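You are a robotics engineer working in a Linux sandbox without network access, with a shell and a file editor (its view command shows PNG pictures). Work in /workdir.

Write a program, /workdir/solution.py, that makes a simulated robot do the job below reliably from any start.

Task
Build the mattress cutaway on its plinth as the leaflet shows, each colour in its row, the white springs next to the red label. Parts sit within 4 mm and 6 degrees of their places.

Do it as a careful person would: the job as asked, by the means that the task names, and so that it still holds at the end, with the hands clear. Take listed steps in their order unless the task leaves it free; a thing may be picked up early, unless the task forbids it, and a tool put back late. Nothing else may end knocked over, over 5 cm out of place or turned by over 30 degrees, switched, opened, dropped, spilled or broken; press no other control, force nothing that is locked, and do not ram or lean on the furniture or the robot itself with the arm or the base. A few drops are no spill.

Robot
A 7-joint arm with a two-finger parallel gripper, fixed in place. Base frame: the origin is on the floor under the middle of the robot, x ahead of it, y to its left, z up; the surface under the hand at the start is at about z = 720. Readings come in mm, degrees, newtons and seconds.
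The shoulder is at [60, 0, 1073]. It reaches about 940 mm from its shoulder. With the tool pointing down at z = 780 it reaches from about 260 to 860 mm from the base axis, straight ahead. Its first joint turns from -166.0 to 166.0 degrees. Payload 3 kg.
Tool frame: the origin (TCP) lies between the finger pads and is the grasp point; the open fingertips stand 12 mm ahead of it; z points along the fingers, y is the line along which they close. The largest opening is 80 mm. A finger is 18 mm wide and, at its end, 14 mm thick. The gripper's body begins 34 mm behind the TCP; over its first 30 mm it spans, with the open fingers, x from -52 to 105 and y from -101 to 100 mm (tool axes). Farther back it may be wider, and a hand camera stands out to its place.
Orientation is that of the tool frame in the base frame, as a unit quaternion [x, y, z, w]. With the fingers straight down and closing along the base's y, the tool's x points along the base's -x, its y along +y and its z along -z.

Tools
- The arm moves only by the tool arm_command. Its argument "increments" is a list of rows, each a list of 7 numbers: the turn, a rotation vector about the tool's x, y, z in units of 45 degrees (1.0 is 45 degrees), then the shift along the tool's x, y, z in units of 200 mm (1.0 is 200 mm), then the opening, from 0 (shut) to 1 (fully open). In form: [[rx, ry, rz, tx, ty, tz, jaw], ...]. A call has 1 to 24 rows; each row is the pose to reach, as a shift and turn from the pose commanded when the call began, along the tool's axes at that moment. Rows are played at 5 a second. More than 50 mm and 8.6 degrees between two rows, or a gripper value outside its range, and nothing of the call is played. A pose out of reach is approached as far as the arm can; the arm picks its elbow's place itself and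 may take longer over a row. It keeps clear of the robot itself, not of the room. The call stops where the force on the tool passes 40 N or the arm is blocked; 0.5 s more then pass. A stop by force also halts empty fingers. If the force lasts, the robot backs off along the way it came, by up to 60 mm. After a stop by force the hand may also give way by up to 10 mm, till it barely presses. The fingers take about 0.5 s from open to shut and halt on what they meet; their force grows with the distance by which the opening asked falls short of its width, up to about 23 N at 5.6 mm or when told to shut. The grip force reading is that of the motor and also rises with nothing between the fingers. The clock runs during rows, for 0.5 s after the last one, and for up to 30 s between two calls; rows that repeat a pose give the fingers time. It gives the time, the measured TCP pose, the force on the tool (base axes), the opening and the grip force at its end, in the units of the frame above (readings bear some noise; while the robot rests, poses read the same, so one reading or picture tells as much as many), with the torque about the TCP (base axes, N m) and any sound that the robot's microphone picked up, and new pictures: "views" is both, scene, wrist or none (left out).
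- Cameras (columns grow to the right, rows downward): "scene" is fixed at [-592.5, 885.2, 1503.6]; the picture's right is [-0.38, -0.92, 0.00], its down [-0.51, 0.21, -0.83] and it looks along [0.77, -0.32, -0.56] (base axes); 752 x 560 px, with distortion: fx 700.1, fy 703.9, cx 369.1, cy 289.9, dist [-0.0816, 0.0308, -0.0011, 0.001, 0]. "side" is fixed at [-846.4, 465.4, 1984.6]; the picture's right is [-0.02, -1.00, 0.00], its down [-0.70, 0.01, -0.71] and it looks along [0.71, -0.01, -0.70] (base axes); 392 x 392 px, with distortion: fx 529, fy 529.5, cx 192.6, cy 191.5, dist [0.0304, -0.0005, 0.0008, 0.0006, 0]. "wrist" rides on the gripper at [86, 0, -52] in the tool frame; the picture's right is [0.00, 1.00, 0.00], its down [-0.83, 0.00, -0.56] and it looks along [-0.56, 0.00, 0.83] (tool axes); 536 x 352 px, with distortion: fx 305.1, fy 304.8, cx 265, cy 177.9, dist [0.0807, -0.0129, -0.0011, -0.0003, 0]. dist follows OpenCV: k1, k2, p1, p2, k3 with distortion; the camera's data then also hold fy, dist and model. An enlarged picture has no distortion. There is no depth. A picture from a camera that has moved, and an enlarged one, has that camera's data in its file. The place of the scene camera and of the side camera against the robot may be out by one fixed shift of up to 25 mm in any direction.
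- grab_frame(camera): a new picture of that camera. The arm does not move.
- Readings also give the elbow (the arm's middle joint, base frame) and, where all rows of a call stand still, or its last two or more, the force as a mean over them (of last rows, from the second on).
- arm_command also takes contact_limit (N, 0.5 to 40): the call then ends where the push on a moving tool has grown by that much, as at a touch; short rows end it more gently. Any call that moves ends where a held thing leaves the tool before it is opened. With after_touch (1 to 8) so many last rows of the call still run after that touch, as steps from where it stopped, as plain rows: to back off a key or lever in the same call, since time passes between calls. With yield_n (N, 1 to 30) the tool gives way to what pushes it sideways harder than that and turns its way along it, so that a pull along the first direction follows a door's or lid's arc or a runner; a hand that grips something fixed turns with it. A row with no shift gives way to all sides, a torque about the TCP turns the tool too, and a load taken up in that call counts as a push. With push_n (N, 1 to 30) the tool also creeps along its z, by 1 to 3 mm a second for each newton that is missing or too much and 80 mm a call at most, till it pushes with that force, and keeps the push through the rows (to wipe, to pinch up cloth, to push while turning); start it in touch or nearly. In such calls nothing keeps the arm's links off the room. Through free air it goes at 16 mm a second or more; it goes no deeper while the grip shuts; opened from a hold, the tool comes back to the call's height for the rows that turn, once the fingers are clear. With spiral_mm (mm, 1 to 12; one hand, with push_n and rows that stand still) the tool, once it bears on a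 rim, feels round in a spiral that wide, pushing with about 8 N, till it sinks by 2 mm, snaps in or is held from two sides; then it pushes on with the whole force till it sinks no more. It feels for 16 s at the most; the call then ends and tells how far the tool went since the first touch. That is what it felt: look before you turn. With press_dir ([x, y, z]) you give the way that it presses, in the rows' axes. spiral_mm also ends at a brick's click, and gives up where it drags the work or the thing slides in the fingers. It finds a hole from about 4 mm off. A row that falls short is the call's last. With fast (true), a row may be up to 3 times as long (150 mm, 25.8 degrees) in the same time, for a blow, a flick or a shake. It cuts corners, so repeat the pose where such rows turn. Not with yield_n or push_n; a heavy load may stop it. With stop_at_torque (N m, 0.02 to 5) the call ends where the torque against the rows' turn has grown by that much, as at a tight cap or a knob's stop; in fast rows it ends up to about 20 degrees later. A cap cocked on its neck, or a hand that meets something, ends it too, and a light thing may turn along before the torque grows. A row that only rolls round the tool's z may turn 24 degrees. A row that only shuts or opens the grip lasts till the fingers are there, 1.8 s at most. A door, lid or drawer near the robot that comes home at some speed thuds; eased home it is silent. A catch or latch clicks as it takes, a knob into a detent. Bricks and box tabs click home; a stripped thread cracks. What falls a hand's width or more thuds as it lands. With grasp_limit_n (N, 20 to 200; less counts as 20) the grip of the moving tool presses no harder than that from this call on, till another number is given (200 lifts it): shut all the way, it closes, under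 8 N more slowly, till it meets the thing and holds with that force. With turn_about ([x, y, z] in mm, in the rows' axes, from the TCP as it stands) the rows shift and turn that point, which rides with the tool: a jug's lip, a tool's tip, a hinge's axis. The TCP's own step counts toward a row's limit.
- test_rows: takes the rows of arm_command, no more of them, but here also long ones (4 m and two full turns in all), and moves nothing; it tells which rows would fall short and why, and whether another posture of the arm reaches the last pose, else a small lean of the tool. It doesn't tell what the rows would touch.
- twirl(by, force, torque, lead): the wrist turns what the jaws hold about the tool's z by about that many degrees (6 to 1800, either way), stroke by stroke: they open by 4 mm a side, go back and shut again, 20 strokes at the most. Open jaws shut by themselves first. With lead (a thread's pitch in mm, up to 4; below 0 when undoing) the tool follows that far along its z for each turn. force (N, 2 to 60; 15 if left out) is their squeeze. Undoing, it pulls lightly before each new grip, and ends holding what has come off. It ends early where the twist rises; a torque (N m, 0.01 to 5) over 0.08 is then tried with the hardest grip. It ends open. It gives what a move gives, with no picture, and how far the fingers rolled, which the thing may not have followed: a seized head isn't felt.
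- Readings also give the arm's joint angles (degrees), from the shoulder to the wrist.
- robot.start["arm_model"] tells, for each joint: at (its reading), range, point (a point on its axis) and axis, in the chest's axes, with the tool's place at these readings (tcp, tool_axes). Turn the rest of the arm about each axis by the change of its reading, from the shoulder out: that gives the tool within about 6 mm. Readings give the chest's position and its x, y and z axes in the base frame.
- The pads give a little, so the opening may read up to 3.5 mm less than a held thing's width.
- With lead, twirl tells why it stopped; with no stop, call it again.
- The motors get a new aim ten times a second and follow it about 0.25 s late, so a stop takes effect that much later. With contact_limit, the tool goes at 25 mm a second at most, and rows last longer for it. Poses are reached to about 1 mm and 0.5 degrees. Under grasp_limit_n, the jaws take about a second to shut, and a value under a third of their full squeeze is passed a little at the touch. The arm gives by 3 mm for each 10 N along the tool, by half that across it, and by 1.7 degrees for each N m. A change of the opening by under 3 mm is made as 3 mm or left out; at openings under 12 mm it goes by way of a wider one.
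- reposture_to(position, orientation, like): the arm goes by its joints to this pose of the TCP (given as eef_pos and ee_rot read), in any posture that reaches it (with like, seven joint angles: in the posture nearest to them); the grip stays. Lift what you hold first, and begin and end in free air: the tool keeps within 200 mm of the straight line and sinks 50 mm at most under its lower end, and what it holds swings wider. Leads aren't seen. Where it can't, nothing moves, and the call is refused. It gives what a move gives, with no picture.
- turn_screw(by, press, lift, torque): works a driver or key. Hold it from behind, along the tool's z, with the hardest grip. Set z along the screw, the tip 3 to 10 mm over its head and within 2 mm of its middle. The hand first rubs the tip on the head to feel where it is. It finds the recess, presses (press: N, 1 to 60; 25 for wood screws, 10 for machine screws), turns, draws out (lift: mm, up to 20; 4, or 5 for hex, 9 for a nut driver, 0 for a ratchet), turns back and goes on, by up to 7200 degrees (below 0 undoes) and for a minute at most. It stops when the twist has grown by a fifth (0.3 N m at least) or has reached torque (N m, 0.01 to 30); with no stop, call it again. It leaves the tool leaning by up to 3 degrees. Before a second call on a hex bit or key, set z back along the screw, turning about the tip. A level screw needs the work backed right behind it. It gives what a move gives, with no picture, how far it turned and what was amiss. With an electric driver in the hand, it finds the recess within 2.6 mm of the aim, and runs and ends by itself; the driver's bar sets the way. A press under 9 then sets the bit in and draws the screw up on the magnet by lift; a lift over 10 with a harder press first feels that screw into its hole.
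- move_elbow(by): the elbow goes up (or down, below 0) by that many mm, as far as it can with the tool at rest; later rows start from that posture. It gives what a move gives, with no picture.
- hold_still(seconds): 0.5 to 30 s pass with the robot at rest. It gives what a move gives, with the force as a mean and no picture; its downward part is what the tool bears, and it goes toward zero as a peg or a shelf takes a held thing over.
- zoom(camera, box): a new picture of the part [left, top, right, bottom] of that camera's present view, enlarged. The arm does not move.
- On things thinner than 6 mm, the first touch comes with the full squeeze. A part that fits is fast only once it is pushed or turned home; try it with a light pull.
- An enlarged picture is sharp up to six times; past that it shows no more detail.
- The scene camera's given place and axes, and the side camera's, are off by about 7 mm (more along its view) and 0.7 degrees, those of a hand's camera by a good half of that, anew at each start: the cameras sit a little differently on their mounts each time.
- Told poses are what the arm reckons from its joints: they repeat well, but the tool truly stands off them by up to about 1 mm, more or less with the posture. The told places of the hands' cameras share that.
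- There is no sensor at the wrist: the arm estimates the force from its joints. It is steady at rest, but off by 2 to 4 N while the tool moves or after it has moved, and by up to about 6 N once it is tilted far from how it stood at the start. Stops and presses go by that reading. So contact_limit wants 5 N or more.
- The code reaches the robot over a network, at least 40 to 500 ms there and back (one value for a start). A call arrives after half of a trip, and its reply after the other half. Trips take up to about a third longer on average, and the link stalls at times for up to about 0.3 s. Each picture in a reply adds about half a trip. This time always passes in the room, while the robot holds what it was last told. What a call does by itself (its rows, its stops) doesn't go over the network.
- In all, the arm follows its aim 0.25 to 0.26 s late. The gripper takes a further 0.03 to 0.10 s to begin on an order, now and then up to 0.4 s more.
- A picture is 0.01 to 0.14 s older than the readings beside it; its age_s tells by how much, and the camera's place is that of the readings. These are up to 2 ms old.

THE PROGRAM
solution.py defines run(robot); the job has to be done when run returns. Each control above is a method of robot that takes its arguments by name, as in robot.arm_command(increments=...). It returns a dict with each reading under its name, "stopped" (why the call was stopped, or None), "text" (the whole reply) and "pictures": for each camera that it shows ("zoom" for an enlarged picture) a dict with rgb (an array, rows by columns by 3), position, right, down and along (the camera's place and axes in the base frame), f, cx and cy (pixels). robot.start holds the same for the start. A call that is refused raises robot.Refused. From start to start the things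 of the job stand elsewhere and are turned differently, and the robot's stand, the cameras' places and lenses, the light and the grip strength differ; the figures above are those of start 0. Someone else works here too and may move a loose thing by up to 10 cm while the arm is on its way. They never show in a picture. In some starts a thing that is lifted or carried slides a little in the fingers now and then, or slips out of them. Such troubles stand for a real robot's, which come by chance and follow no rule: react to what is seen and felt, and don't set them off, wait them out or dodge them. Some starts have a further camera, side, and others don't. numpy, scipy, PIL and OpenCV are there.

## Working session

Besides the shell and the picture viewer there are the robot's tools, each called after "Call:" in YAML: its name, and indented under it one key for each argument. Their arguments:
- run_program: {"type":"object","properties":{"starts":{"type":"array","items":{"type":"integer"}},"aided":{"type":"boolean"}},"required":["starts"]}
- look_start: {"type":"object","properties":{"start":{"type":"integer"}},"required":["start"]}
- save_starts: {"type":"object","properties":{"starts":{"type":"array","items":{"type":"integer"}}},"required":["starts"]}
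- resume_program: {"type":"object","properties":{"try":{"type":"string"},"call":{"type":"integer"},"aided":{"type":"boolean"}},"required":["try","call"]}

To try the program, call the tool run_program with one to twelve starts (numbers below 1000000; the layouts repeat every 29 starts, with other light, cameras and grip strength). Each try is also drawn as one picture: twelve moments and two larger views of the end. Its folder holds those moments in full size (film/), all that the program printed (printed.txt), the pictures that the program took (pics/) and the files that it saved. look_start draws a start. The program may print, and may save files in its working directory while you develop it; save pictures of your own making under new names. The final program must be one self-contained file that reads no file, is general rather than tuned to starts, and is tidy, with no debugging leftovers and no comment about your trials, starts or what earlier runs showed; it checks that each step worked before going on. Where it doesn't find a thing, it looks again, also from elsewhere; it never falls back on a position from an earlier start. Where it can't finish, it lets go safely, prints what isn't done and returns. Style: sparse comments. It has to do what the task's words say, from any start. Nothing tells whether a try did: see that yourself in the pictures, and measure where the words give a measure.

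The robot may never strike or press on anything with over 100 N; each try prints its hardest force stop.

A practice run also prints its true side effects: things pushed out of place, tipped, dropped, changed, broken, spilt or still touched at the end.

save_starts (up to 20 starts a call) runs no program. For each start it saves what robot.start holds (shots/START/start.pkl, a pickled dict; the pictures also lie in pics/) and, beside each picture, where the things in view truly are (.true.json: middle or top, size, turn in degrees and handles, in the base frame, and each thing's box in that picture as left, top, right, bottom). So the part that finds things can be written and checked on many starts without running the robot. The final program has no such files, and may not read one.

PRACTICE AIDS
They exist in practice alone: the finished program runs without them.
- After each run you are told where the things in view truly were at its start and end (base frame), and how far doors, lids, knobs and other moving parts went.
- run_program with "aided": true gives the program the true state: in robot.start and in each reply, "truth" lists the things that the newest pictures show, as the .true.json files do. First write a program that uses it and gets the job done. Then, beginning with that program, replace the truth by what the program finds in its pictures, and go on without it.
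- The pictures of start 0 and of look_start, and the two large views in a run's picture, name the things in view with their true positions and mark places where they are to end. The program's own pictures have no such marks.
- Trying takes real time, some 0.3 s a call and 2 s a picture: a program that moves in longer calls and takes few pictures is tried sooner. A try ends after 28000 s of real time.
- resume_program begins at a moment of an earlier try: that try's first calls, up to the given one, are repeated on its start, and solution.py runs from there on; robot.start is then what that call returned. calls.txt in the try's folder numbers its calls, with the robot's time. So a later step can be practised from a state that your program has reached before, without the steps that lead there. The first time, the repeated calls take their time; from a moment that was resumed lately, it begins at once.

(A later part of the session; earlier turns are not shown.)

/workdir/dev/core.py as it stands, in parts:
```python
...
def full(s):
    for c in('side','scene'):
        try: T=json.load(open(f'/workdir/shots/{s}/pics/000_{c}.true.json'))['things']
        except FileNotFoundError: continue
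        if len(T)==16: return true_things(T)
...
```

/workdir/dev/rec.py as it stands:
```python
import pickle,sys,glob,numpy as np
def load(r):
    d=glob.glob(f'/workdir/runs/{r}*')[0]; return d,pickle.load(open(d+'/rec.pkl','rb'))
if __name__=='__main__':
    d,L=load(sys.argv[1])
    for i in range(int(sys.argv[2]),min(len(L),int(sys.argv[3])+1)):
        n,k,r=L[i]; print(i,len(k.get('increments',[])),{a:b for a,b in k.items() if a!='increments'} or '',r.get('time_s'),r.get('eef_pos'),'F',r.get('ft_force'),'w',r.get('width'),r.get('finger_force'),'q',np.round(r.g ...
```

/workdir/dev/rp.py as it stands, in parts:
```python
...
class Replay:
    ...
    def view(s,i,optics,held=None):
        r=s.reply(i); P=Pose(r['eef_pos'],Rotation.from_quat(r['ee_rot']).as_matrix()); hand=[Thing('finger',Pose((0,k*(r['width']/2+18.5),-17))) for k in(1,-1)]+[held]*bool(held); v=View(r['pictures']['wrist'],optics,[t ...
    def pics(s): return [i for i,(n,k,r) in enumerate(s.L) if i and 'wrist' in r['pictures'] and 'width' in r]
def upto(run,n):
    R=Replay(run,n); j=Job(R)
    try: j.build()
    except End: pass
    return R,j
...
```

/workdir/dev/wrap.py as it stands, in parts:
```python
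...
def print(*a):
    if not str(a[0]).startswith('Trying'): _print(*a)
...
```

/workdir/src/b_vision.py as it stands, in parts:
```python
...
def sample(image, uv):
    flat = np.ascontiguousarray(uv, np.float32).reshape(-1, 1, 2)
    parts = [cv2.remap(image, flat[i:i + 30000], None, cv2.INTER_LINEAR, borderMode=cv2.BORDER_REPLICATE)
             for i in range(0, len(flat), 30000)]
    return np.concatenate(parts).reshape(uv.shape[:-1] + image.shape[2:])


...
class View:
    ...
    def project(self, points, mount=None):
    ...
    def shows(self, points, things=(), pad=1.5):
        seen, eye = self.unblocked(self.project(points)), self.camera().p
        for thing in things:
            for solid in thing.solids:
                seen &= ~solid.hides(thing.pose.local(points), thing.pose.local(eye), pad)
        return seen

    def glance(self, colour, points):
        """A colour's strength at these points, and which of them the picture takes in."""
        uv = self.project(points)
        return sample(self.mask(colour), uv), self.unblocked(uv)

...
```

Call:
run_program:
  starts: [100,101,102,103,104,105,106,107,108,109,110,117]
  aided: true

```text
start 100: the program ran to its end; ended at 735 s after 317 calls; force stops 0; side effects: none; picture: runs/016_start100/film.png
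truly, at the start (base frame, mm): sample plinth middle [422.0, 319.0, 736.0], turned 33.0 degrees; pocket spring middle [162.0, 489.0, 762.0], turned 125.0 degrees; pocket spring middle [36.0, 505.0, 762.0], turned 95.0 degrees; pocket spring middle [345.0, 508.0, 762.0], turned 55.0 degrees; pocket spring middle [192.0, 376.0, 762.0], turned 179.0 degrees; pocket spring middle [268.0, 711.0, 762.0], turned 64.0 degrees; pocket spring middle [268.0, 434.0, 762.0], turned -133.0 degrees; pocket spring middle [270.0, 575.0, 762.0], turned 43.0 degrees; pocket spring middle [115.0, 434.0, 762.0], turned 37.0 degrees; pocket spring middle [138.0, 590.0, 762.0], turned 74.0 degrees; foam edge rail middle [813.0, 25.0, 762.0], turned -40.0 degrees; foam edge rail middle [746.0, 55.0, 762.0], turned -52.0 degrees; foam strip middle [569.0, 61.0, 731.0], turned -45.0 degrees; foam strip middle [626.0, 162.0, 731.0], turned -38.0 degrees; foam strip middle [525.0, 4.0, 731.0], turned -46.0 degrees; quilted top panel middle [769.0, 270.0, 738.0], turned 66.0 degrees
truly, at the end (base frame, mm): sample plinth middle [422.0, 319.0, 736.0], turned 33.0 degrees; pocket spring middle [437.0, 393.0, 784.0], turned -33.0 degrees; pocket spring middle [392.0, 365.0, 784.0], turned -2.0 degrees; pocket spring middle [347.0, 335.0, 784.0], turned -1.0 degrees; foam edge rail middle [341.0, 266.0, 784.0], turned 33.0 degrees; foam edge rail middle [502.0, 371.0, 784.0], turned 34.0 degrees; foam strip middle [453.0, 274.0, 838.0], turned -146.0 degrees; foam strip middle [422.0, 319.0, 838.0], turned -147.0 degrees; foam strip middle [392.0, 364.0, 838.0], turned -147.0 degrees; quilted top panel middle [409.0, 343.0, 867.0], turned 33.0 degrees; mattress cutaway leaflet middle [529.0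, 587.0, 853.0], turned -47.0 degrees
The cutaway is built.
calls 318 robot s 733 cpu 41

start 101: the program ran to its end; ended at 562 s after 256 calls; force stops 0; side effects: none; picture: runs/016_start101/film.png
truly, at the start (base frame, mm): sample plinth middle [469.0, 409.0, 736.0], turned 130.0 degrees; pocket spring middle [244.0, 653.0, 762.0], turned -25.0 degrees; pocket spring middle [46.0, 602.0, 762.0], turned 148.0 degrees; pocket spring middle [402.0, 620.0, 762.0], turned 62.0 degrees; pocket spring middle [238.0, 449.0, 762.0], turned -118.0 degrees; pocket spring middle [289.0, 787.0, 762.0], turned 24.0 degrees; pocket spring middle [340.0, 559.0, 762.0], turned 99.0 degrees; pocket spring middle [335.0, 686.0, 762.0], turned -11.0 degrees; pocket spring middle [205.0, 539.0, 762.0], turned 52.0 degrees; pocket spring middle [172.0, 701.0, 762.0], turned -116.0 degrees; foam edge rail middle [716.0, 54.0, 762.0], turned -44.0 degrees; foam edge rail middle [862.0, 135.0, 762.0], turned 84.0 degrees; foam strip middle [610.0, 145.0, 731.0], turned -49.0 degrees; foam strip middle [679.0, 239.0, 731.0], turned -36.0 degrees; foam strip middle [530.0, 100.0, 731.0], turned -49.0 degrees; quilted top panel middle [761.0, 323.0, 738.0], turned -47.0 degrees
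truly, at the end (base frame, mm): sample plinth middle [469.0, 409.0, 736.0], turned 130.0 degrees; pocket spring middle [428.0, 375.0, 784.0], turned 3.0 degrees; pocket spring middle [463.0, 333.0, 784.0], turned 48.0 degrees; pocket spring middle [394.0, 416.0, 784.0], turned -127.0 degrees; foam edge rail middle [531.0, 337.0, 784.0], turned -50.0 degrees; foam edge rail middle [407.0, 483.0, 784.0], turned 130.0 degrees; foam strip middle [511.0, 445.0, 838.0], turned -50.0 degrees; foam strip middle [470.0, 410.0, 838.0], turned -49.0 degrees; foam strip middle [428.0, 375.0, 838.0], turned -50.0 degrees; quilted top panel middle [448.0, 394.0, 867.0], turned -50.0 degrees; mattress cutaway leaflet middle [591.0, 661.0, 853.0], turned -42.0 degrees
The cutaway is built.
calls 257 robot s 561 cpu 34

start 102: the program ran to its end; ended at 631 s after 268 calls; force stops 0; side effects: none; picture: runs/016_start102/film.png
truly, at the start (base frame, mm): sample plinth middle [397.0, 408.0, 736.0], turned -52.0 degrees; pocket spring middle [236.0, 642.0, 762.0], turned 25.0 degrees; pocket spring middle [17.0, 628.0, 762.0], turned 11.0 degrees; pocket spring middle [344.0, 616.0, 762.0], turned 10.0 degrees; pocket spring middle [166.0, 495.0, 762.0], turned 91.0 degrees; pocket spring middle [313.0, 696.0, 762.0], turned -133.0 degrees; pocket spring middle [264.0, 551.0, 762.0], turned 108.0 degrees; pocket spring middle [177.0, 754.0, 762.0], turned 23.0 degrees; pocket spring middle [111.0, 561.0, 762.0], turned 69.0 degrees; pocket spring middle [88.0, 699.0, 762.0], turned 105.0 degrees; foam edge rail middle [673.0, 63.0, 762.0], turned -53.0 degrees; foam edge rail middle [871.0, 188.0, 762.0], turned 56.0 degrees; foam strip middle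 [562.0, 206.0, 731.0], turned -44.0 degrees; foam strip middle [660.0, 260.0, 731.0], turned -55.0 degrees; foam strip middle [516.0, 134.0, 731.0], turned -43.0 degrees; quilted top panel middle [746.0, 374.0, 738.0], turned -49.0 degrees
truly, at the end (base frame, mm): sample plinth middle [397.0, 408.0, 736.0], turned -52.0 degrees; pocket spring middle [320.0, 418.0, 784.0], turned -5.0 degrees; pocket spring middle [391.0, 332.0, 784.0], turned 38.0 degrees; pocket spring middle [356.0, 374.0, 784.0], turned 102.0 degrees; foam edge rail middle [338.0, 484.0, 784.0], turned -51.0 degrees; foam edge rail middle [457.0, 333.0, 784.0], turned -51.0 degrees; foam strip middle [355.0, 374.0, 838.0], turned -51.0 degrees; foam strip middle [397.0, 408.0, 838.0], turned -52.0 degrees; foam strip middle [438.0, 443.0, 838.0], turned -52.0 degrees; quilted top panel middle [419.0, 424.0, 867.0], turned -52.0 degrees; mattress cutaway leaflet middle [557.0, 675.0, 853.0], turned -44.0 degrees
The cutaway is built.
calls 269 robot s 629 cpu 36

start 103: the program ran to its end; ended at 668 s after 271 calls; force stops 2, the hardest at 40 N; side effects: none; picture: runs/016_start103/film.png
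truly, at the start (base frame, mm): sample plinth middle [417.0, 414.0, 736.0], turned -47.0 degrees; pocket spring middle [224.0, 633.0, 762.0], turned -58.0 degrees; pocket spring middle [48.0, 650.0, 762.0], turned -130.0 degrees; pocket spring middle [375.0, 614.0, 762.0], turned 45.0 degrees; pocket spring middle [194.0, 477.0, 762.0], turned -50.0 degrees; pocket spring middle [262.0, 849.0, 762.0], turned 63.0 degrees; pocket spring middle [263.0, 561.0, 762.0], turned -17.0 degrees; pocket spring middle [282.0, 695.0, 762.0], turned -63.0 degrees; pocket spring middle [114.0, 531.0, 762.0], turned 93.0 degrees; pocket spring middle [140.0, 736.0, 762.0], turned -142.0 degrees; foam edge rail middle [658.0, 74.0, 762.0], turned -45.0 degrees; foam edge rail middle [745.0, 69.0, 762.0], turned -65.0 degrees; foam strip middle [580.0, 209.0, 731.0], turned -40.0 degrees; foam strip middle [685.0, 300.0, 731.0], turned -35.0 degrees; foam strip middle [506.0, 143.0, 731.0], turned -51.0 degrees; quilted top panel middle [783.0, 430.0, 738.0], turned 117.0 degrees
truly, at the end (base frame, mm): sample plinth middle [417.0, 414.0, 736.0], turned -47.0 degrees; pocket spring middle [341.0, 418.0, 784.0], turned -84.0 degrees; pocket spring middle [416.0, 339.0, 784.0], turned -97.0 degrees; pocket spring middle [376.0, 376.0, 784.0], turned -4.0 degrees; foam edge rail middle [483.0, 345.0, 784.0], turned -47.0 degrees; foam edge rail middle [351.0, 484.0, 784.0], turned -47.0 degrees; foam strip middle [377.0, 377.0, 838.0], turned -47.0 degrees; foam strip middle [417.0, 414.0, 838.0], turned -46.0 degrees; foam strip middle [456.0, 451.0, 838.0], turned -47.0 degrees; quilted top panel middle [437.0, 433.0, 867.0], turned 133.0 degrees; mattress cutaway leaflet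 middle [534.0, 698.0, 853.0], turned -39.0 degrees
The cutaway is built.
calls 272 robot s 666 cpu 35

start 104: the program ran to its end; ended at 603 s after 272 calls; force stops 0; side effects: none; picture: runs/016_start104/film.png
truly, at the start (base frame, mm): sample plinth middle [491.0, 388.0, 736.0], turned 170.0 degrees; pocket spring middle [250.0, 572.0, 762.0], turned -19.0 degrees; pocket spring middle [124.0, 579.0, 762.0], turned 20.0 degrees; pocket spring middle [364.0, 567.0, 762.0], turned 126.0 degrees; pocket spring middle [277.0, 307.0, 762.0], turned 0.0 degrees; pocket spring middle [363.0, 741.0, 762.0], turned 54.0 degrees; pocket spring middle [247.0, 447.0, 762.0], turned -24.0 degrees; pocket spring middle [311.0, 684.0, 762.0], turned 100.0 degrees; pocket spring middle [196.0, 510.0, 762.0], turned 88.0 degrees; pocket spring middle [187.0, 634.0, 762.0], turned 171.0 degrees; foam edge rail middle [776.0, -29.0, 762.0], turned -123.0 degrees; foam edge rail middle [915.0, 172.0, 762.0], turned 164.0 degrees; foam strip middle [643.0, 123.0, 731.0], turned -45.0 degrees; foam strip middle [712.0, 183.0, 731.0], turned -48.0 degrees; foam strip middle [592.0, 74.0, 731.0], turned -46.0 degrees; quilted top panel middle [788.0, 287.0, 738.0], turned -44.0 degrees
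truly, at the end (base frame, mm): sample plinth middle [491.0, 388.0, 736.0], turned 170.0 degrees; pocket spring middle [483.0, 335.0, 784.0], turned 133.0 degrees; pocket spring middle [537.0, 326.0, 784.0], turned -19.0 degrees; pocket spring middle [429.0, 343.0, 784.0], turned 168.0 degrees; foam edge rail middle [586.0, 371.0, 784.0], turned -10.0 degrees; foam edge rail middle [398.0, 405.0, 784.0], turned 170.0 degrees; foam strip middle [501.0, 442.0, 838.0], turned -9.0 degrees; foam strip middle [492.0, 389.0, 838.0], turned -10.0 degrees; foam strip middle [482.0, 336.0, 838.0], turned -10.0 degrees; quilted top panel middle [489.0, 361.0, 867.0], turned -10.0 degrees; mattress cutaway leaflet middle [643.0, 615.0, 853.0], turned -45.0 degrees
The cutaway is built.
calls 273 robot s 603 cpu 36

start 105: the program ran to its end; ended at 922 s after 417 calls; force stops 0; side effects: none; picture: runs/016_start105/film.png
truly, at the start (base frame, mm): sample plinth middle [342.0, 542.0, 736.0], turned -71.0 degrees; pocket spring middle [110.0, 717.0, 762.0], turned 155.0 degrees; pocket spring middle [-27.0, 692.0, 762.0], turned 52.0 degrees; pocket spring middle [230.0, 717.0, 762.0], turned 90.0 degrees; pocket spring middle [99.0, 587.0, 762.0], turned 165.0 degrees; pocket spring middle [233.0, 841.0, 762.0], turned 126.0 degrees; pocket spring middle [167.0, 645.0, 762.0], turned -53.0 degrees; pocket spring middle [162.0, 793.0, 762.0], turned 19.0 degrees; pocket spring middle [22.0, 626.0, 762.0], turned 19.0 degrees; pocket spring middle [18.0, 752.0, 762.0], turned -135.0 degrees; foam edge rail middle [687.0, 168.0, 762.0], turned -166.0 degrees; foam edge rail middle [830.0, 331.0, 762.0], turned 164.0 degrees; foam strip middle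 [493.0, 282.0, 731.0], turned -41.0 degrees; foam strip middle [559.0, 349.0, 731.0], turned -41.0 degrees; foam strip middle [445.0, 203.0, 731.0], turned -37.0 degrees; quilted top panel middle [713.0, 447.0, 738.0], turned 29.0 degrees
truly, at the end (base frame, mm): sample plinth middle [340.0, 542.0, 736.0], turned -70.0 degrees; pocket spring middle [271.0, 575.0, 784.0], turned 87.0 degrees; pocket spring middle [309.0, 474.0, 784.0], turned 54.0 degrees; pocket spring middle [289.0, 525.0, 784.0], turned 170.0 degrees; foam edge rail middle [307.0, 632.0, 784.0], turned -70.0 degrees; foam edge rail middle [371.0, 452.0, 784.0], turned 109.0 degrees; foam strip middle [289.0, 524.0, 838.0], turned -70.0 degrees; foam strip middle [340.0, 542.0, 838.0], turned -71.0 degrees; foam strip middle [393.0, 562.0, 838.0], turned -71.0 degrees; quilted top panel middle [367.0, 548.0, 867.0], turned 109.0 degrees; mattress cutaway leaflet middle [513.0, 738.0, 853.0], turned -44.0 degrees
The cutaway is built.
calls 418 robot s 920 cpu 42

start 106: the program ran to its end; ended at 681 s after 279 calls; force stops 0; side effects: none; picture: runs/016_start106/film.png
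truly, at the start (base frame, mm): sample plinth middle [588.0, 115.0, 736.0], turned -4.0 degrees; pocket spring middle [552.0, 347.0, 762.0], turned -93.0 degrees; pocket spring middle [443.0, 517.0, 762.0], turned 103.0 degrees; pocket spring middle [706.0, 274.0, 762.0], turned 62.0 degrees; pocket spring middle [486.0, 262.0, 762.0], turned 85.0 degrees; pocket spring middle [654.0, 506.0, 762.0], turned 112.0 degrees; pocket spring middle [579.0, 272.0, 762.0], turned -78.0 degrees; pocket spring middle [631.0, 403.0, 762.0], turned -16.0 degrees; pocket spring middle [486.0, 420.0, 762.0], turned 46.0 degrees; pocket spring middle [540.0, 515.0, 762.0], turned 39.0 degrees; foam edge rail middle [539.0, -337.0, 762.0], turned 101.0 degrees; foam edge rail middle [734.0, -368.0, 762.0], turned -139.0 degrees; foam strip middle [553.0, -163.0, 731.0], turned -98.0 degrees; foam strip middle [644.0, -123.0, 731.0], turned -90.0 degrees; foam strip middle [469.0, -179.0, 731.0], turned -88.0 degrees; quilted top panel middle [811.0, -169.0, 738.0], turned -141.0 degrees
truly, at the end (base frame, mm): sample plinth middle [588.0, 115.0, 736.0], turned -4.0 degrees; pocket spring middle [644.0, 112.0, 784.0], turned 49.0 degrees; pocket spring middle [589.0, 114.0, 784.0], turned -111.0 degrees; pocket spring middle [538.0, 173.0, 784.0], turned -83.0 degrees; pocket spring middle [592.0, 169.0, 784.0], turned -10.0 degrees; pocket spring middle [646.0, 166.0, 784.0], turned -49.0 degrees; foam edge rail middle [492.0, 121.0, 785.0], turned 176.0 degrees; foam edge rail middle [684.0, 109.0, 784.0], turned -4.0 degrees; foam strip middle [586.0, 61.0, 838.0], turned 176.0 degrees; foam strip middle [590.0, 114.0, 838.0], turned 176.0 degrees; foam strip middle [592.0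, 169.0, 838.0], turned 176.0 degrees; quilted top panel middle [588.0, 141.0, 867.0], turned 177.0 degrees; mattress cutaway leaflet middle [888.0, 218.0, 853.0], turned -88.0 degrees
The cutaway is built.
calls 280 robot s 679 cpu 36

start 107: the program ran to its end; ended at 551 s after 254 calls; force stops 0; side effects: none; picture: runs/016_start107/film.png
truly, at the start (base frame, mm): sample plinth middle [495.0, 361.0, 736.0], turned -45.0 degrees; pocket spring middle [305.0, 519.0, 762.0], turned -34.0 degrees; pocket spring middle [104.0, 548.0, 762.0], turned 29.0 degrees; pocket spring middle [399.0, 554.0, 762.0], turned -121.0 degrees; pocket spring middle [240.0, 435.0, 762.0], turned -71.0 degrees; pocket spring middle [284.0, 692.0, 762.0], turned 137.0 degrees; pocket spring middle [353.0, 462.0, 762.0], turned -118.0 degrees; pocket spring middle [339.0, 609.0, 762.0], turned -102.0 degrees; pocket spring middle [232.0, 556.0, 762.0], turned 65.0 degrees; pocket spring middle [172.0, 642.0, 762.0], turned -57.0 degrees; foam edge rail middle [731.0, -13.0, 762.0], turned -58.0 degrees; foam edge rail middle [908.0, 102.0, 762.0], turned 50.0 degrees; foam strip middle [638.0, 127.0, 731.0], turned -43.0 degrees; foam strip middle [700.0, 184.0, 731.0], turned -45.0 degrees; foam strip middle [414.0, 207.0, 731.0], turned -38.0 degrees; quilted top panel middle [771.0, 267.0, 738.0], turned -49.0 degrees
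truly, at the end (base frame, mm): sample plinth middle [495.0, 361.0, 736.0], turned -45.0 degrees; pocket spring middle [418.0, 363.0, 784.0], turned -54.0 degrees; pocket spring middle [495.0, 285.0, 784.0], turned -111.0 degrees; pocket spring middle [457.0, 322.0, 784.0], turned -108.0 degrees; foam edge rail middle [427.0, 429.0, 784.0], turned -45.0 degrees; foam edge rail middle [562.0, 293.0, 784.0], turned -45.0 degrees; foam strip middle [456.0, 323.0, 838.0], turned -45.0 degrees; foam strip middle [495.0, 360.0, 838.0], turned -45.0 degrees; foam strip middle [534.0, 399.0, 838.0], turned -45.0 degrees; quilted top panel middle [512.0, 381.0, 867.0], turned -45.0 degrees; mattress cutaway leaflet middle [631.0, 609.0, 853.0], turned -42.0 degrees
The cutaway is built.
calls 255 robot s 550 cpu 39

start 108: the program ran to its end; ended at 689 s after 301 calls; force stops 0; side effects: none; picture: runs/016_start108/film.png
truly, at the start (base frame, mm): sample plinth middle [373.0, 411.0, 736.0], turned -81.0 degrees; pocket spring middle [170.0, 681.0, 762.0], turned -46.0 degrees; pocket spring middle [15.0, 606.0, 762.0], turned -133.0 degrees; pocket spring middle [309.0, 650.0, 762.0], turned 59.0 degrees; pocket spring middle [128.0, 476.0, 762.0], turned 134.0 degrees; pocket spring middle [157.0, 766.0, 762.0], turned 144.0 degrees; pocket spring middle [205.0, 604.0, 762.0], turned -56.0 degrees; pocket spring middle [259.0, 779.0, 762.0], turned 64.0 degrees; pocket spring middle [114.0, 570.0, 762.0], turned 56.0 degrees; pocket spring middle [80.0, 655.0, 762.0], turned -61.0 degrees; foam edge rail middle [639.0, -19.0, 762.0], turned 122.0 degrees; foam edge rail middle [777.0, 253.0, 762.0], turned 116.0 degrees; foam strip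 middle [533.0, 167.0, 731.0], turned -45.0 degrees; foam strip middle [625.0, 203.0, 731.0], turned -54.0 degrees; foam strip middle [498.0, 88.0, 731.0], turned -40.0 degrees; quilted top panel middle [732.0, 392.0, 738.0], turned -138.0 degrees
truly, at the end (base frame, mm): sample plinth middle [373.0, 411.0, 736.0], turned -81.0 degrees; foam edge rail middle [387.0, 316.0, 784.0], turned 99.0 degrees; foam strip middle [319.0, 402.0, 838.0], turned -81.0 degrees; foam strip middle [373.0, 411.0, 838.0], turned -82.0 degrees; foam strip middle [427.0, 419.0, 838.0], turned -82.0 degrees; quilted top panel middle [399.0, 415.0, 867.0], turned 99.0 degrees; mattress cutaway leaflet middle [533.0, 645.0, 853.0], turned -43.0 degrees
The cutaway is built.
calls 302 robot s 687 cpu 37

start 109: the program ran to its end; ended at 628 s after 291 calls; force stops 0; side effects: none; picture: runs/016_start109/film.png
truly, at the start (base frame, mm): sample plinth middle [479.0, 412.0, 736.0], turned -49.0 degrees; pocket spring middle [219.0, 531.0, 762.0], turned -17.0 degrees; pocket spring middle [82.0, 625.0, 762.0], turned -42.0 degrees; pocket spring middle [345.0, 593.0, 762.0], turned 138.0 degrees; pocket spring middle [244.0, 447.0, 762.0], turned 129.0 degrees; pocket spring middle [230.0, 714.0, 762.0], turned -73.0 degrees; pocket spring middle [311.0, 509.0, 762.0], turned 16.0 degrees; pocket spring middle [317.0, 679.0, 762.0], turned 12.0 degrees; pocket spring middle [250.0, 615.0, 762.0], turned 20.0 degrees; pocket spring middle [114.0, 557.0, 762.0], turned 137.0 degrees; foam edge rail middle [695.0, 27.0, 762.0], turned -34.0 degrees; foam edge rail middle [852.0, 123.0, 762.0], turned -23.0 degrees; foam strip middle [615.0, 167.0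, 731.0], turned -47.0 degrees; foam strip middle [662.0, 235.0, 731.0], turned -40.0 degrees; foam strip middle [499.0, 153.0, 731.0], turned -42.0 degrees; quilted top panel middle [830.0, 360.0, 738.0], turned -163.0 degrees
truly, at the end (base frame, mm): sample plinth middle [479.0, 412.0, 736.0], turned -49.0 degrees; pocket spring middle [402.0, 420.0, 784.0], turned -47.0 degrees; pocket spring middle [473.0, 336.0, 784.0], turned -9.0 degrees; pocket spring middle [437.0, 377.0, 784.0], turned 144.0 degrees; pocket spring middle [520.0, 448.0, 784.0], turned 20.0 degrees; pocket spring middle [485.0, 489.0, 784.0], turned 20.0 degrees; pocket spring middle [555.0, 407.0, 784.0], turned 122.0 degrees; foam edge rail middle [416.0, 485.0, 784.0], turned -49.0 degrees; foam edge rail middle [542.0, 340.0, 784.0], turned -49.0 degrees; foam strip middle [438.0, 377.0, 838.0], turned -49.0 degrees; foam strip middle [479.0, 412.0, 838.0], turned -49.0 degrees; foam strip middle [519.0, 448.0, 838.0], turned -49.0 degrees; quilted top panel middle [497.0, 432.0, 867.0], turned -49.0 degrees; mattress cutaway leaflet middle [567.0, 664.0, 853.0], turned -41.0 degrees
The cutaway is built.
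calls 292 robot s 627 cpu 39

start 110: the program ran to its end; ended at 624 s after 292 calls; force stops 0; side effects: none; picture: runs/016_start110/film.png
truly, at the start (base frame, mm): sample plinth middle [406.0, 374.0, 736.0], turned -37.0 degrees; pocket spring middle [131.0, 539.0, 762.0], turned -43.0 degrees; pocket spring middle [18.0, 565.0, 762.0], turned -29.0 degrees; pocket spring middle [311.0, 561.0, 762.0], turned 56.0 degrees; pocket spring middle [161.0, 391.0, 762.0], turned -102.0 degrees; pocket spring middle [300.0, 726.0, 762.0], turned 122.0 degrees; pocket spring middle [215.0, 451.0, 762.0], turned 109.0 degrees; pocket spring middle [264.0, 647.0, 762.0], turned 21.0 degrees; pocket spring middle [103.0, 464.0, 762.0], turned 105.0 degrees; pocket spring middle [207.0, 715.0, 762.0], turned 40.0 degrees; foam edge rail middle [681.0, 19.0, 762.0], turned -52.0 degrees; foam edge rail middle [871.0, 123.0, 762.0], turned 125.0 degrees; foam strip middle [557.0, 136.0, 731.0], turned -49.0 degrees; foam strip middle [623.0, 187.0, 731.0], turned -46.0 degrees; foam strip middle [511.0, 65.0, 731.0], turned -45.0 degrees; quilted top panel middle [778.0, 254.0, 738.0], turned 99.0 degrees
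truly, at the end (base frame, mm): sample plinth middle [406.0, 374.0, 736.0], turned -37.0 degrees; pocket spring middle [416.0, 300.0, 784.0], turned -164.0 degrees; pocket spring middle [330.0, 365.0, 784.0], turned -68.0 degrees; pocket spring middle [373.0, 330.0, 784.0], turned 78.0 degrees; pocket spring middle [481.0, 386.0, 784.0], turned 24.0 degrees; pocket spring middle [438.0, 418.0, 784.0], turned 26.0 degrees; foam edge rail middle [328.0, 432.0, 784.0], turned -37.0 degrees; foam edge rail middle [483.0, 317.0, 784.0], turned 143.0 degrees; foam strip middle [372.0, 331.0, 838.0], turned -37.0 degrees; foam strip middle [404.0, 375.0, 838.0], turned -37.0 degrees; foam strip middle [438.0, 418.0, 838.0], turned -37.0 degrees; quilted top panel middle [422.0, 395.0, 867.0], turned 143.0 degrees; mattress cutaway leaflet middle [558.0, 611.0, 853.0], turned -44.0 degrees
The cutaway is built.
calls 293 robot s 623 cpu 39

start 117: the program ran to its end; ended at 1004 s after 368 calls; force stops 0; side effects: none; picture: runs/016_start117/film.png
truly, at the start (base frame, mm): sample plinth middle [425.0, 448.0, 736.0], turned 140.0 degrees; pocket spring middle [159.0, 641.0, 762.0], turned 161.0 degrees; pocket spring middle [42.0, 611.0, 762.0], turned 17.0 degrees; pocket spring middle [307.0, 627.0, 762.0], turned 111.0 degrees; pocket spring middle [202.0, 416.0, 762.0], turned -157.0 degrees; pocket spring middle [187.0, 804.0, 762.0], turned -157.0 degrees; pocket spring middle [234.0, 528.0, 762.0], turned -87.0 degrees; pocket spring middle [236.0, 684.0, 762.0], turned -1.0 degrees; pocket spring middle [115.0, 532.0, 762.0], turned -58.0 degrees; pocket spring middle [92.0, 692.0, 762.0], turned 120.0 degrees; foam edge rail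 middle [749.0, 89.0, 762.0], turned -97.0 degrees; foam edge rail middle [916.0, 237.0, 762.0], turned -180.0 degrees; foam strip middle [543.0, 163.0, 731.0], turned -31.0 degrees; foam strip middle [630.0, 259.0, 731.0], turned -44.0 degrees; foam strip middle [346.0, 298.0, 731.0], turned 139.0 degrees; quilted top panel middle [760.0, 383.0, 738.0], turned -7.0 degrees
truly, at the end (base frame, mm): sample plinth middle [425.0, 448.0, 736.0], turned 140.0 degrees; pocket spring middle [501.0, 454.0, 784.0], turned 135.0 degrees; pocket spring middle [415.0, 525.0, 784.0], turned 46.0 degrees; pocket spring middle [460.0, 491.0, 784.0], turned 115.0 degrees; pocket spring middle [466.0, 413.0, 784.0], turned 175.0 degrees; pocket spring middle [424.0, 450.0, 784.0], turned -138.0 degrees; pocket spring middle [382.0, 483.0, 784.0], turned -65.0 degrees; pocket spring middle [432.0, 372.0, 784.0], turned 8.0 degrees; pocket spring middle [391.0, 408.0, 784.0], turned -80.0 degrees; pocket spring middle [348.0, 440.0, 784.0], turned 107.0 degrees; foam edge rail middle [499.0, 388.0, 784.0], turned -39.0 degrees; foam edge rail middle [351.0, 509.0, 784.0], turned 141.0 degrees; foam strip middle [543.0, 163.0, 731.0], turned -31.0 degrees; foam strip middle [632.0, 260.0, 731.0], turned -44.0 degrees; foam strip middle [641.0, 241.0, 753.0], turned 149.0 degrees; quilted top panel middle [760.0, 383.0, 738.0], turned -7.0 degrees
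Not done: teal, cream, pink, panel.
calls 369 robot s 1001 cpu 52
```

```bash
cd /workdir; for d in runs/016_*; do echo "== $d $(head -1 $d/dev.txt | cut -c1-150)"; grep -E "TROUBLE|FOLLOW|SEARCH|NUDGE|STOP|SOUND|UNPLACED|aside|Traceback|survey" $d/dev.txt | tail -n +2| sed -e 's/; the commanded pose.*//; s/np.float64//g; s/array//g; s/stopped in row//' | cut -c1-170 | head -24; done; cat runs/016_start117/printed.txt | head
```

```text
== runs/016_start100 survey c32 parts 15 mount [-0.8 -0.8 -1.5 -0.7  0.5 -0.   0.6] plinth [-0.1  0.   8. ] y-0.5 t0 bench [490.2 302.5] agree 0.82 gain [ 9.6 10.  10.4]
  TROUBLE c89 the fingers did not close on the green part
  FOLLOW c92 green [271. 575. 762.] -> gone
  FOLLOW c92 new green [250. 505. 762.]
  TROUBLE c92 the green part is no longer where it was
  SEARCH c100 lacks [] new []
    insp c297 14 seen - TRUE [-1.4  0.2  0. ] y1.0 t0 UNPLACED [14]
== runs/016_start101 survey c31 parts 15 mount [-1.   1.5 -4.5 -0.1 -0.1 -0.1  0.5] plinth [-0.5  0.8  8. ] y-0.4 t0 bench [482.4 297.9] agree 0.35 gain [ 9.2 10.  11.1]
  STOP call 199  6: the held thing left the tool
  TROUBLE c199  6: the held thing left the tool
== runs/016_start102 survey c30 parts 15 mount [ 1.6  2.  -5.8 -0.1  0.3 -0.4  0.2] plinth [-1.3 -0.   8. ] y-0.4 t0 bench [488.8 297.9] agree 0.60 gain [ 9.8 10.  10.3]
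== runs/016_start103 survey c31 parts 15 mount [-0.5  0.3 10.  -0.2 -0.3  0.1  0.5] plinth [ 0.2 -0.1  8. ] y-0.2 t0 bench [488.8 304.2] agree 0.51 gain [ 9.6 10.  10.4]
  STOP call 35  1: the force on the tool passed its limit at 40 N (the readings are from after the stop)
  STOP call 67  9: the force on the tool passed its limit at 40 N (the readings are from after the stop)
  put c140 blue aside inhand [ 0.  1. -0.] t0 gap [-0.0] tip [ 0. -0.]
== runs/016_start104 survey c30 parts 15 mount [-1.   0.1  0.3  0.3  0.3 -0.1  0.4] plinth [1.3 0.6 8. ] y-0.3 t0 bench [486.7 302.1] agree 0.77 gain [ 9.2 10.  11.2]
  FOLLOW c80 green [188. 633. 762.] -> gone
  FOLLOW c80 new green [251. 674. 762.]
  TROUBLE c80 the green part is no longer where it was
  SEARCH c88 lacks [] new []
== runs/016_start105 survey c31 parts 15 mount [ 3.  -1.4 -1.5  0.3 -0.4 -0.3  0.3] plinth [0.3 0.9 8. ] y-0.0 t0 bench [482.4 300. ] agree 0.76 gain [ 9.4 10.  10.8]
  TROUBLE c59 the rail part does not go down
  put c66 rail aside inhand [-2.  0.  4.] t1 gap [4.0] tip [0. 0.]
  TROUBLE c98 the rail part does not go down
  put c104 rail aside inhand [1. 0. 1.] t1 gap [1.5] tip [0. 0.]
  put c239 blue aside inhand [-3.  0. -0.] t0 gap [-0.3] tip [-0.  0.]
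    insp c257 7 seen [1.  0.3] TRUE [0.  3.2 0. ] y0.0 t0 UNPLACED [5]
  STOP call 321  1: the held thing left the tool
    NUDGE c341 11 (([-1.3, -2.4]), (0.3), '[-0.4  0.4  0. ] y-1.0 t0') True
  STOP call 352  1: the held thing left the tool
  TROUBLE c352  1: the held thing left the tool
    insp c397 14 seen - TRUE [-2.7  0.6  0. ] y-1.0 t0 UNPLACED [14]
== runs/016_start106 survey c32 parts 15 mount [ 0.6  0.7  6.2 -0.4  0.4 -0.7  0.4] plinth [-0.2  0.5  8. ] y-0.3 t0 bench [492. 303.] agree 0.71 gain [ 9.7 10.  10.8]
  STOP call 207  1: the held thing left the tool
  STOP call 208  1: the held thing left the tool
    NUDGE c227 11 (([ 2. , -0.9]), (0.1), '[1.2 0.2 0. ] y0.0 t0') True
  STOP call 234  1: the held thing left the tool
== runs/016_start107 survey c30 parts 15 mount [-2.3  0.  -0.7 -0.3 -0.7 -0.2  0.6] plinth [0.1 0.2 8. ] y0.0 t0 bench [481.5 299.4] agree 0.61 gain [ 9.8 10.  10.5]
  put c167 teal aside inhand [ 0. -0.  2.] t0 gap [1.7] tip [0. 0.]
== runs/016_start108 survey c31 parts 15 mount [-3.  -4.3 -2.8  0.   0.  -0.1  0.3] plinth [0.2 1.  8. ] y0.1 t0 bench [483.8 300.7] agree 0.78 gain [ 9.4 10.  11.3]
  TROUBLE c153 the blue part does not go down
  put c158 blue aside inhand [1. 0. 3.] t0 gap [3.7] tip [0. 0.]
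  TROUBLE c235 the fingers met something on the way down
  FOLLOW c239 cream [625. 203. 731.] -> gone
  FOLLOW c239 new cream [677. 157. 731.]
  TROUBLE c239 the cream part is no longer where it was
  SEARCH c247 lacks [] new []
== runs/016_start109 survey c31 parts 15 mount [-0.  -3.7 -2.3 -0.4  0.  -0.3  0.7] plinth [0.7 0.3 8. ] y0.0 t0 bench [486.7 300. ] agree 0.48 gain [ 9.8 10.  10.2]
  FOLLOW c169 white [345. 593. 762.] -> gone
  FOLLOW c169 new white [331. 688. 762.]
  TROUBLE c169 the white part is no longer where it was
  SEARCH c177 lacks [] new []
    insp c272 14 seen - TRUE [2.4 0.1 0. ] y0.0 t0 UNPLACED [14]
== runs/016_start110 survey c33 parts 15 mount [-1.5  1.2  5.5 -0.1 -0.1  0.1  0.6] plinth [ 1.4 -0.2  8. ] y-0.5 t0 bench [486.7 304.2] agree 0.38 gain [ 9.2 10.  10.7]
  FOLLOW c76 green [263. 648. 762.] -> gone
  FOLLOW c76 new green [193. 633. 762.]
  TROUBLE c76 the green part is no longer where it was
  SEARCH c84 lacks [] new []
  FOLLOW c225 cream [623. 194. 731.] -> [624. 188. 731.]
    insp c271 14 seen - TRUE [1.7 0.6 0. ] y0.0 t0 UNPLACED [14]
== runs/016_start117 survey c30 parts 12 mount [ 0.2  0.1  0.9 -0.2  0.2  0.1  0.6] plinth [-0.2 -0.1  8. ] y-0.4 t0 bench [488.8 300. ] agree 0.41 gain [ 9.6 10.  10.7]
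  FOLLOW c31 new pink [542. 161. 731.]
  FOLLOW c62 new blue [233. 528. 762.]
  put c84 teal aside inhand [-1.  0.  2.] t0 gap [20.0] tip [-0. -0.]
  TROUBLE c129 the fingers did not close on the blue part
  FOLLOW c146 blue [234. 528. 762.] -> gone
  FOLLOW c146 new blue [248. 613. 762.]
  TROUBLE c146 the blue part is no longer where it was
  SEARCH c153 lacks ['cream'] new []
  TROUBLE c228 the teal part is no longer where it was
  FOLLOW c236 new teal [644. 249. 731.]
  SEARCH c236 lacks ['cream'] new [('teal', ([644., 249., 731.]), 0, '[ -5.  -10.8  22. ] y0.1 t0')]
  TROUBLE c239 the teal part is no longer where it was
  FOLLOW c247 new teal [644. 248. 731.]
  SEARCH c247 lacks ['cream'] new [('teal', ([644., 248., 731.]), 0, '[ -4.5 -10.   22. ] y0.1 t0')]
  FOLLOW c250 teal [644. 248. 731.] -> [631. 243. 731.]
  TROUBLE c254 the fingers met something on the way down
  TROUBLE c259 the teal part is no longer where it was
  FOLLOW c268 new teal [645. 250. 731.]
  SEARCH c268 lacks ['cream'] new [('teal', ([645., 250., 731.]), 0, '[ -6.4 -10.7  22. ] y0.2 t0')]
  FOLLOW c271 teal [645. 250. 731.] -> gone
  FOLLOW c271 new teal [631. 244. 731.]
  TROUBLE c271 the teal part is no longer where it was
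  SEARCH c279 lacks ['cream'] new []
  TROUBLE c281 the teal part is no longer where it was
Not done: teal, cream, pink, panel.
calls 369 robot s 1001 cpu 52
```

```bash
cd /workdir/dev; cat > t9.py <<'E'
from rp import *
R,j=upto('016_start117',31)
o=j.arm.optics; print(o.gain,o.table_lightness)
V=[R.view(i,o) for i in R.pics()[:6]]
T=full(1)
for t in T:
    P=t.pose([[x*t.half[0],y*t.half[1],t.half[2]] for x in(-.6,-.3,.3,.6) for y in(-.5,.5)])
    for v in V:
        if v.shows(P).all(): print(t.kind,np.round(np.median(sample(v.lab,v.project(P)),0)),round(float(v.glance(t.colour,P)[0].mean()),2),end=' | ')
    print()
sheet([v.picture['rgb'][...,::-1] for v in V],3,'a.png')
E
python3 t9.py; python3 rec.py 016_start103 31 38 | cut -c1-170;  python3 rec.py 016_start103 65 68 | cut -c1-170
```

```text
[0.96 1.   1.07] 69.34745762711864
plinth [53.  1. -5.] 0.0 | plinth [60.  1. -6.] 0.0 | plinth [68.  1. -6.] 0.0 | 
white [96. -0. -0.] 1.0 | white [96. -0. -0.] 1.0 | 
white [96. -0. -0.] 0.99 | white [96. -0. -0.] 1.0 | 
white [96. -0. -0.] 0.99 | white [96. -0. -0.] 1.0 | white [96. -0. -0.] 1.0 | 
blue [ 79.  -7. -25.] 0.47 | blue [ 84. -12. -19.] 0.02 | blue [ 88. -15. -14.] 0.0 | 
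blue [ 81.  -9. -23.] 0.29 | 
blue [ 77.  -5. -30.] 0.87 | blue [ 83. -11. -20.] 0.03 | blue [ 86. -13. -17.] 0.0 | 
green [ 87. -35.  19.] 1.0 | green [ 88. -35.  20.] 1.0 | 
green [ 85. -34.  18.] 0.99 | green [ 91. -30.  14.] 1.0 | 
green [ 83. -35.  18.] 1.0 | green [ 90. -32.  15.] 0.96 | 
rail [ 95. -13.  43.] 1.0 | rail [ 95. -13.  42.] 1.0 | 
rail [ 94. -16.  57.] 1.0 | 
pink [96. -0. -0.] 0.0 | pink [97. -0. -0.] 0.0 | pink [94.  6. -4.] 0.28 | 
cream [96. -1.  0.] 0.05 | cream [96. -2.  4.] 0.56 | 
teal [ 86. -27. -14.] 1.0 | teal [ 90. -30. -11.] 1.0 | teal [ 91. -29.  -9.] 1.0 | 
panel [97. -0. -0.] 1.0 | 
31 20  88.7 [748.5, 115.1, 920.7] F [0.5, 0.6, -0.4] w 79.9 0.1 q [23, 43, -8, 78, -24, 72, -59] 
32 1 {'views': 'wrist'} 89.7 [748.4, 115.3, 921.0] F [0.5, 0.6, -0.5] w 79.9 0.1 q [23, 43, -8, 78, -24, 72, -59] 
33 15  94.0 [745.1, 68.4, 826.8] F [0.0, 0.9, 0.8] w 41.9 0.1 q [10, 42, -6, 94, 5, 44, -22] 
34 7 {'contact_limit': 6.0} 96.2 [744.6, 67.9, 795.0] F [0.6, 0.5, -1.0] w 41.9 0.0 q [10, 46, -5, 93, 5, 42, -22] 
35 1  97.5 [744.9, 67.7, 797.2] F [-1.0, -0.5, 4.7] w 10.9 38.0 q [10, 46, -5, 93, 5, 42, -23] stopped in row 1: the force on the tool passed its limit at 40 N (the 
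36 2  98.8 [744.8, 67.7, 797.2] F [0.5, 0.0, 1.5] w 10.9 38.0 q [10, 46, -5, 93, 5, 42, -23] 
37 24  104.4 [382.2, 450.9, 910.9] F [0.5, 0.6, -0.2] w 10.9 38.1 q [42, 14, 12, 126, -4, 40, 16] 
38 4  106.1 [350.9, 483.8, 910.7] F [0.5, 0.1, -0.9] w 10.9 38.2 q [46, 16, 14, 124, -6, 41, 20] 
65 1 {'views': 'wrist'} 175.5 [419.3, 490.9, 913.6] F [0.9, 0.1, -0.2] w 45.2 37.9 q [18, 27, 38, 113, -22, 47, -55] 
66 17 {'contact_limit': 6.0} 179.9 [419.7, 490.9, 832.2] F [-0.8, 0.9, -0.4] w 45.2 38.5 q [23, 36, 32, 113, -29, 40, -51] 
67 9 {'contact_limit': 6.0} 182.8 [419.5, 490.5, 819.1] F [0.7, -0.3, -0.5] w 45.2 38.1 q [23, 37, 31, 113, -30, 38, -50] stopped in row 9: the force on the tool passed i
68 1  184.1 [419.5, 490.5, 818.9] F [0.7, -0.2, -0.5] w 53.1 0.0 q [23, 37, 31, 113, -30, 38, -50] 
```

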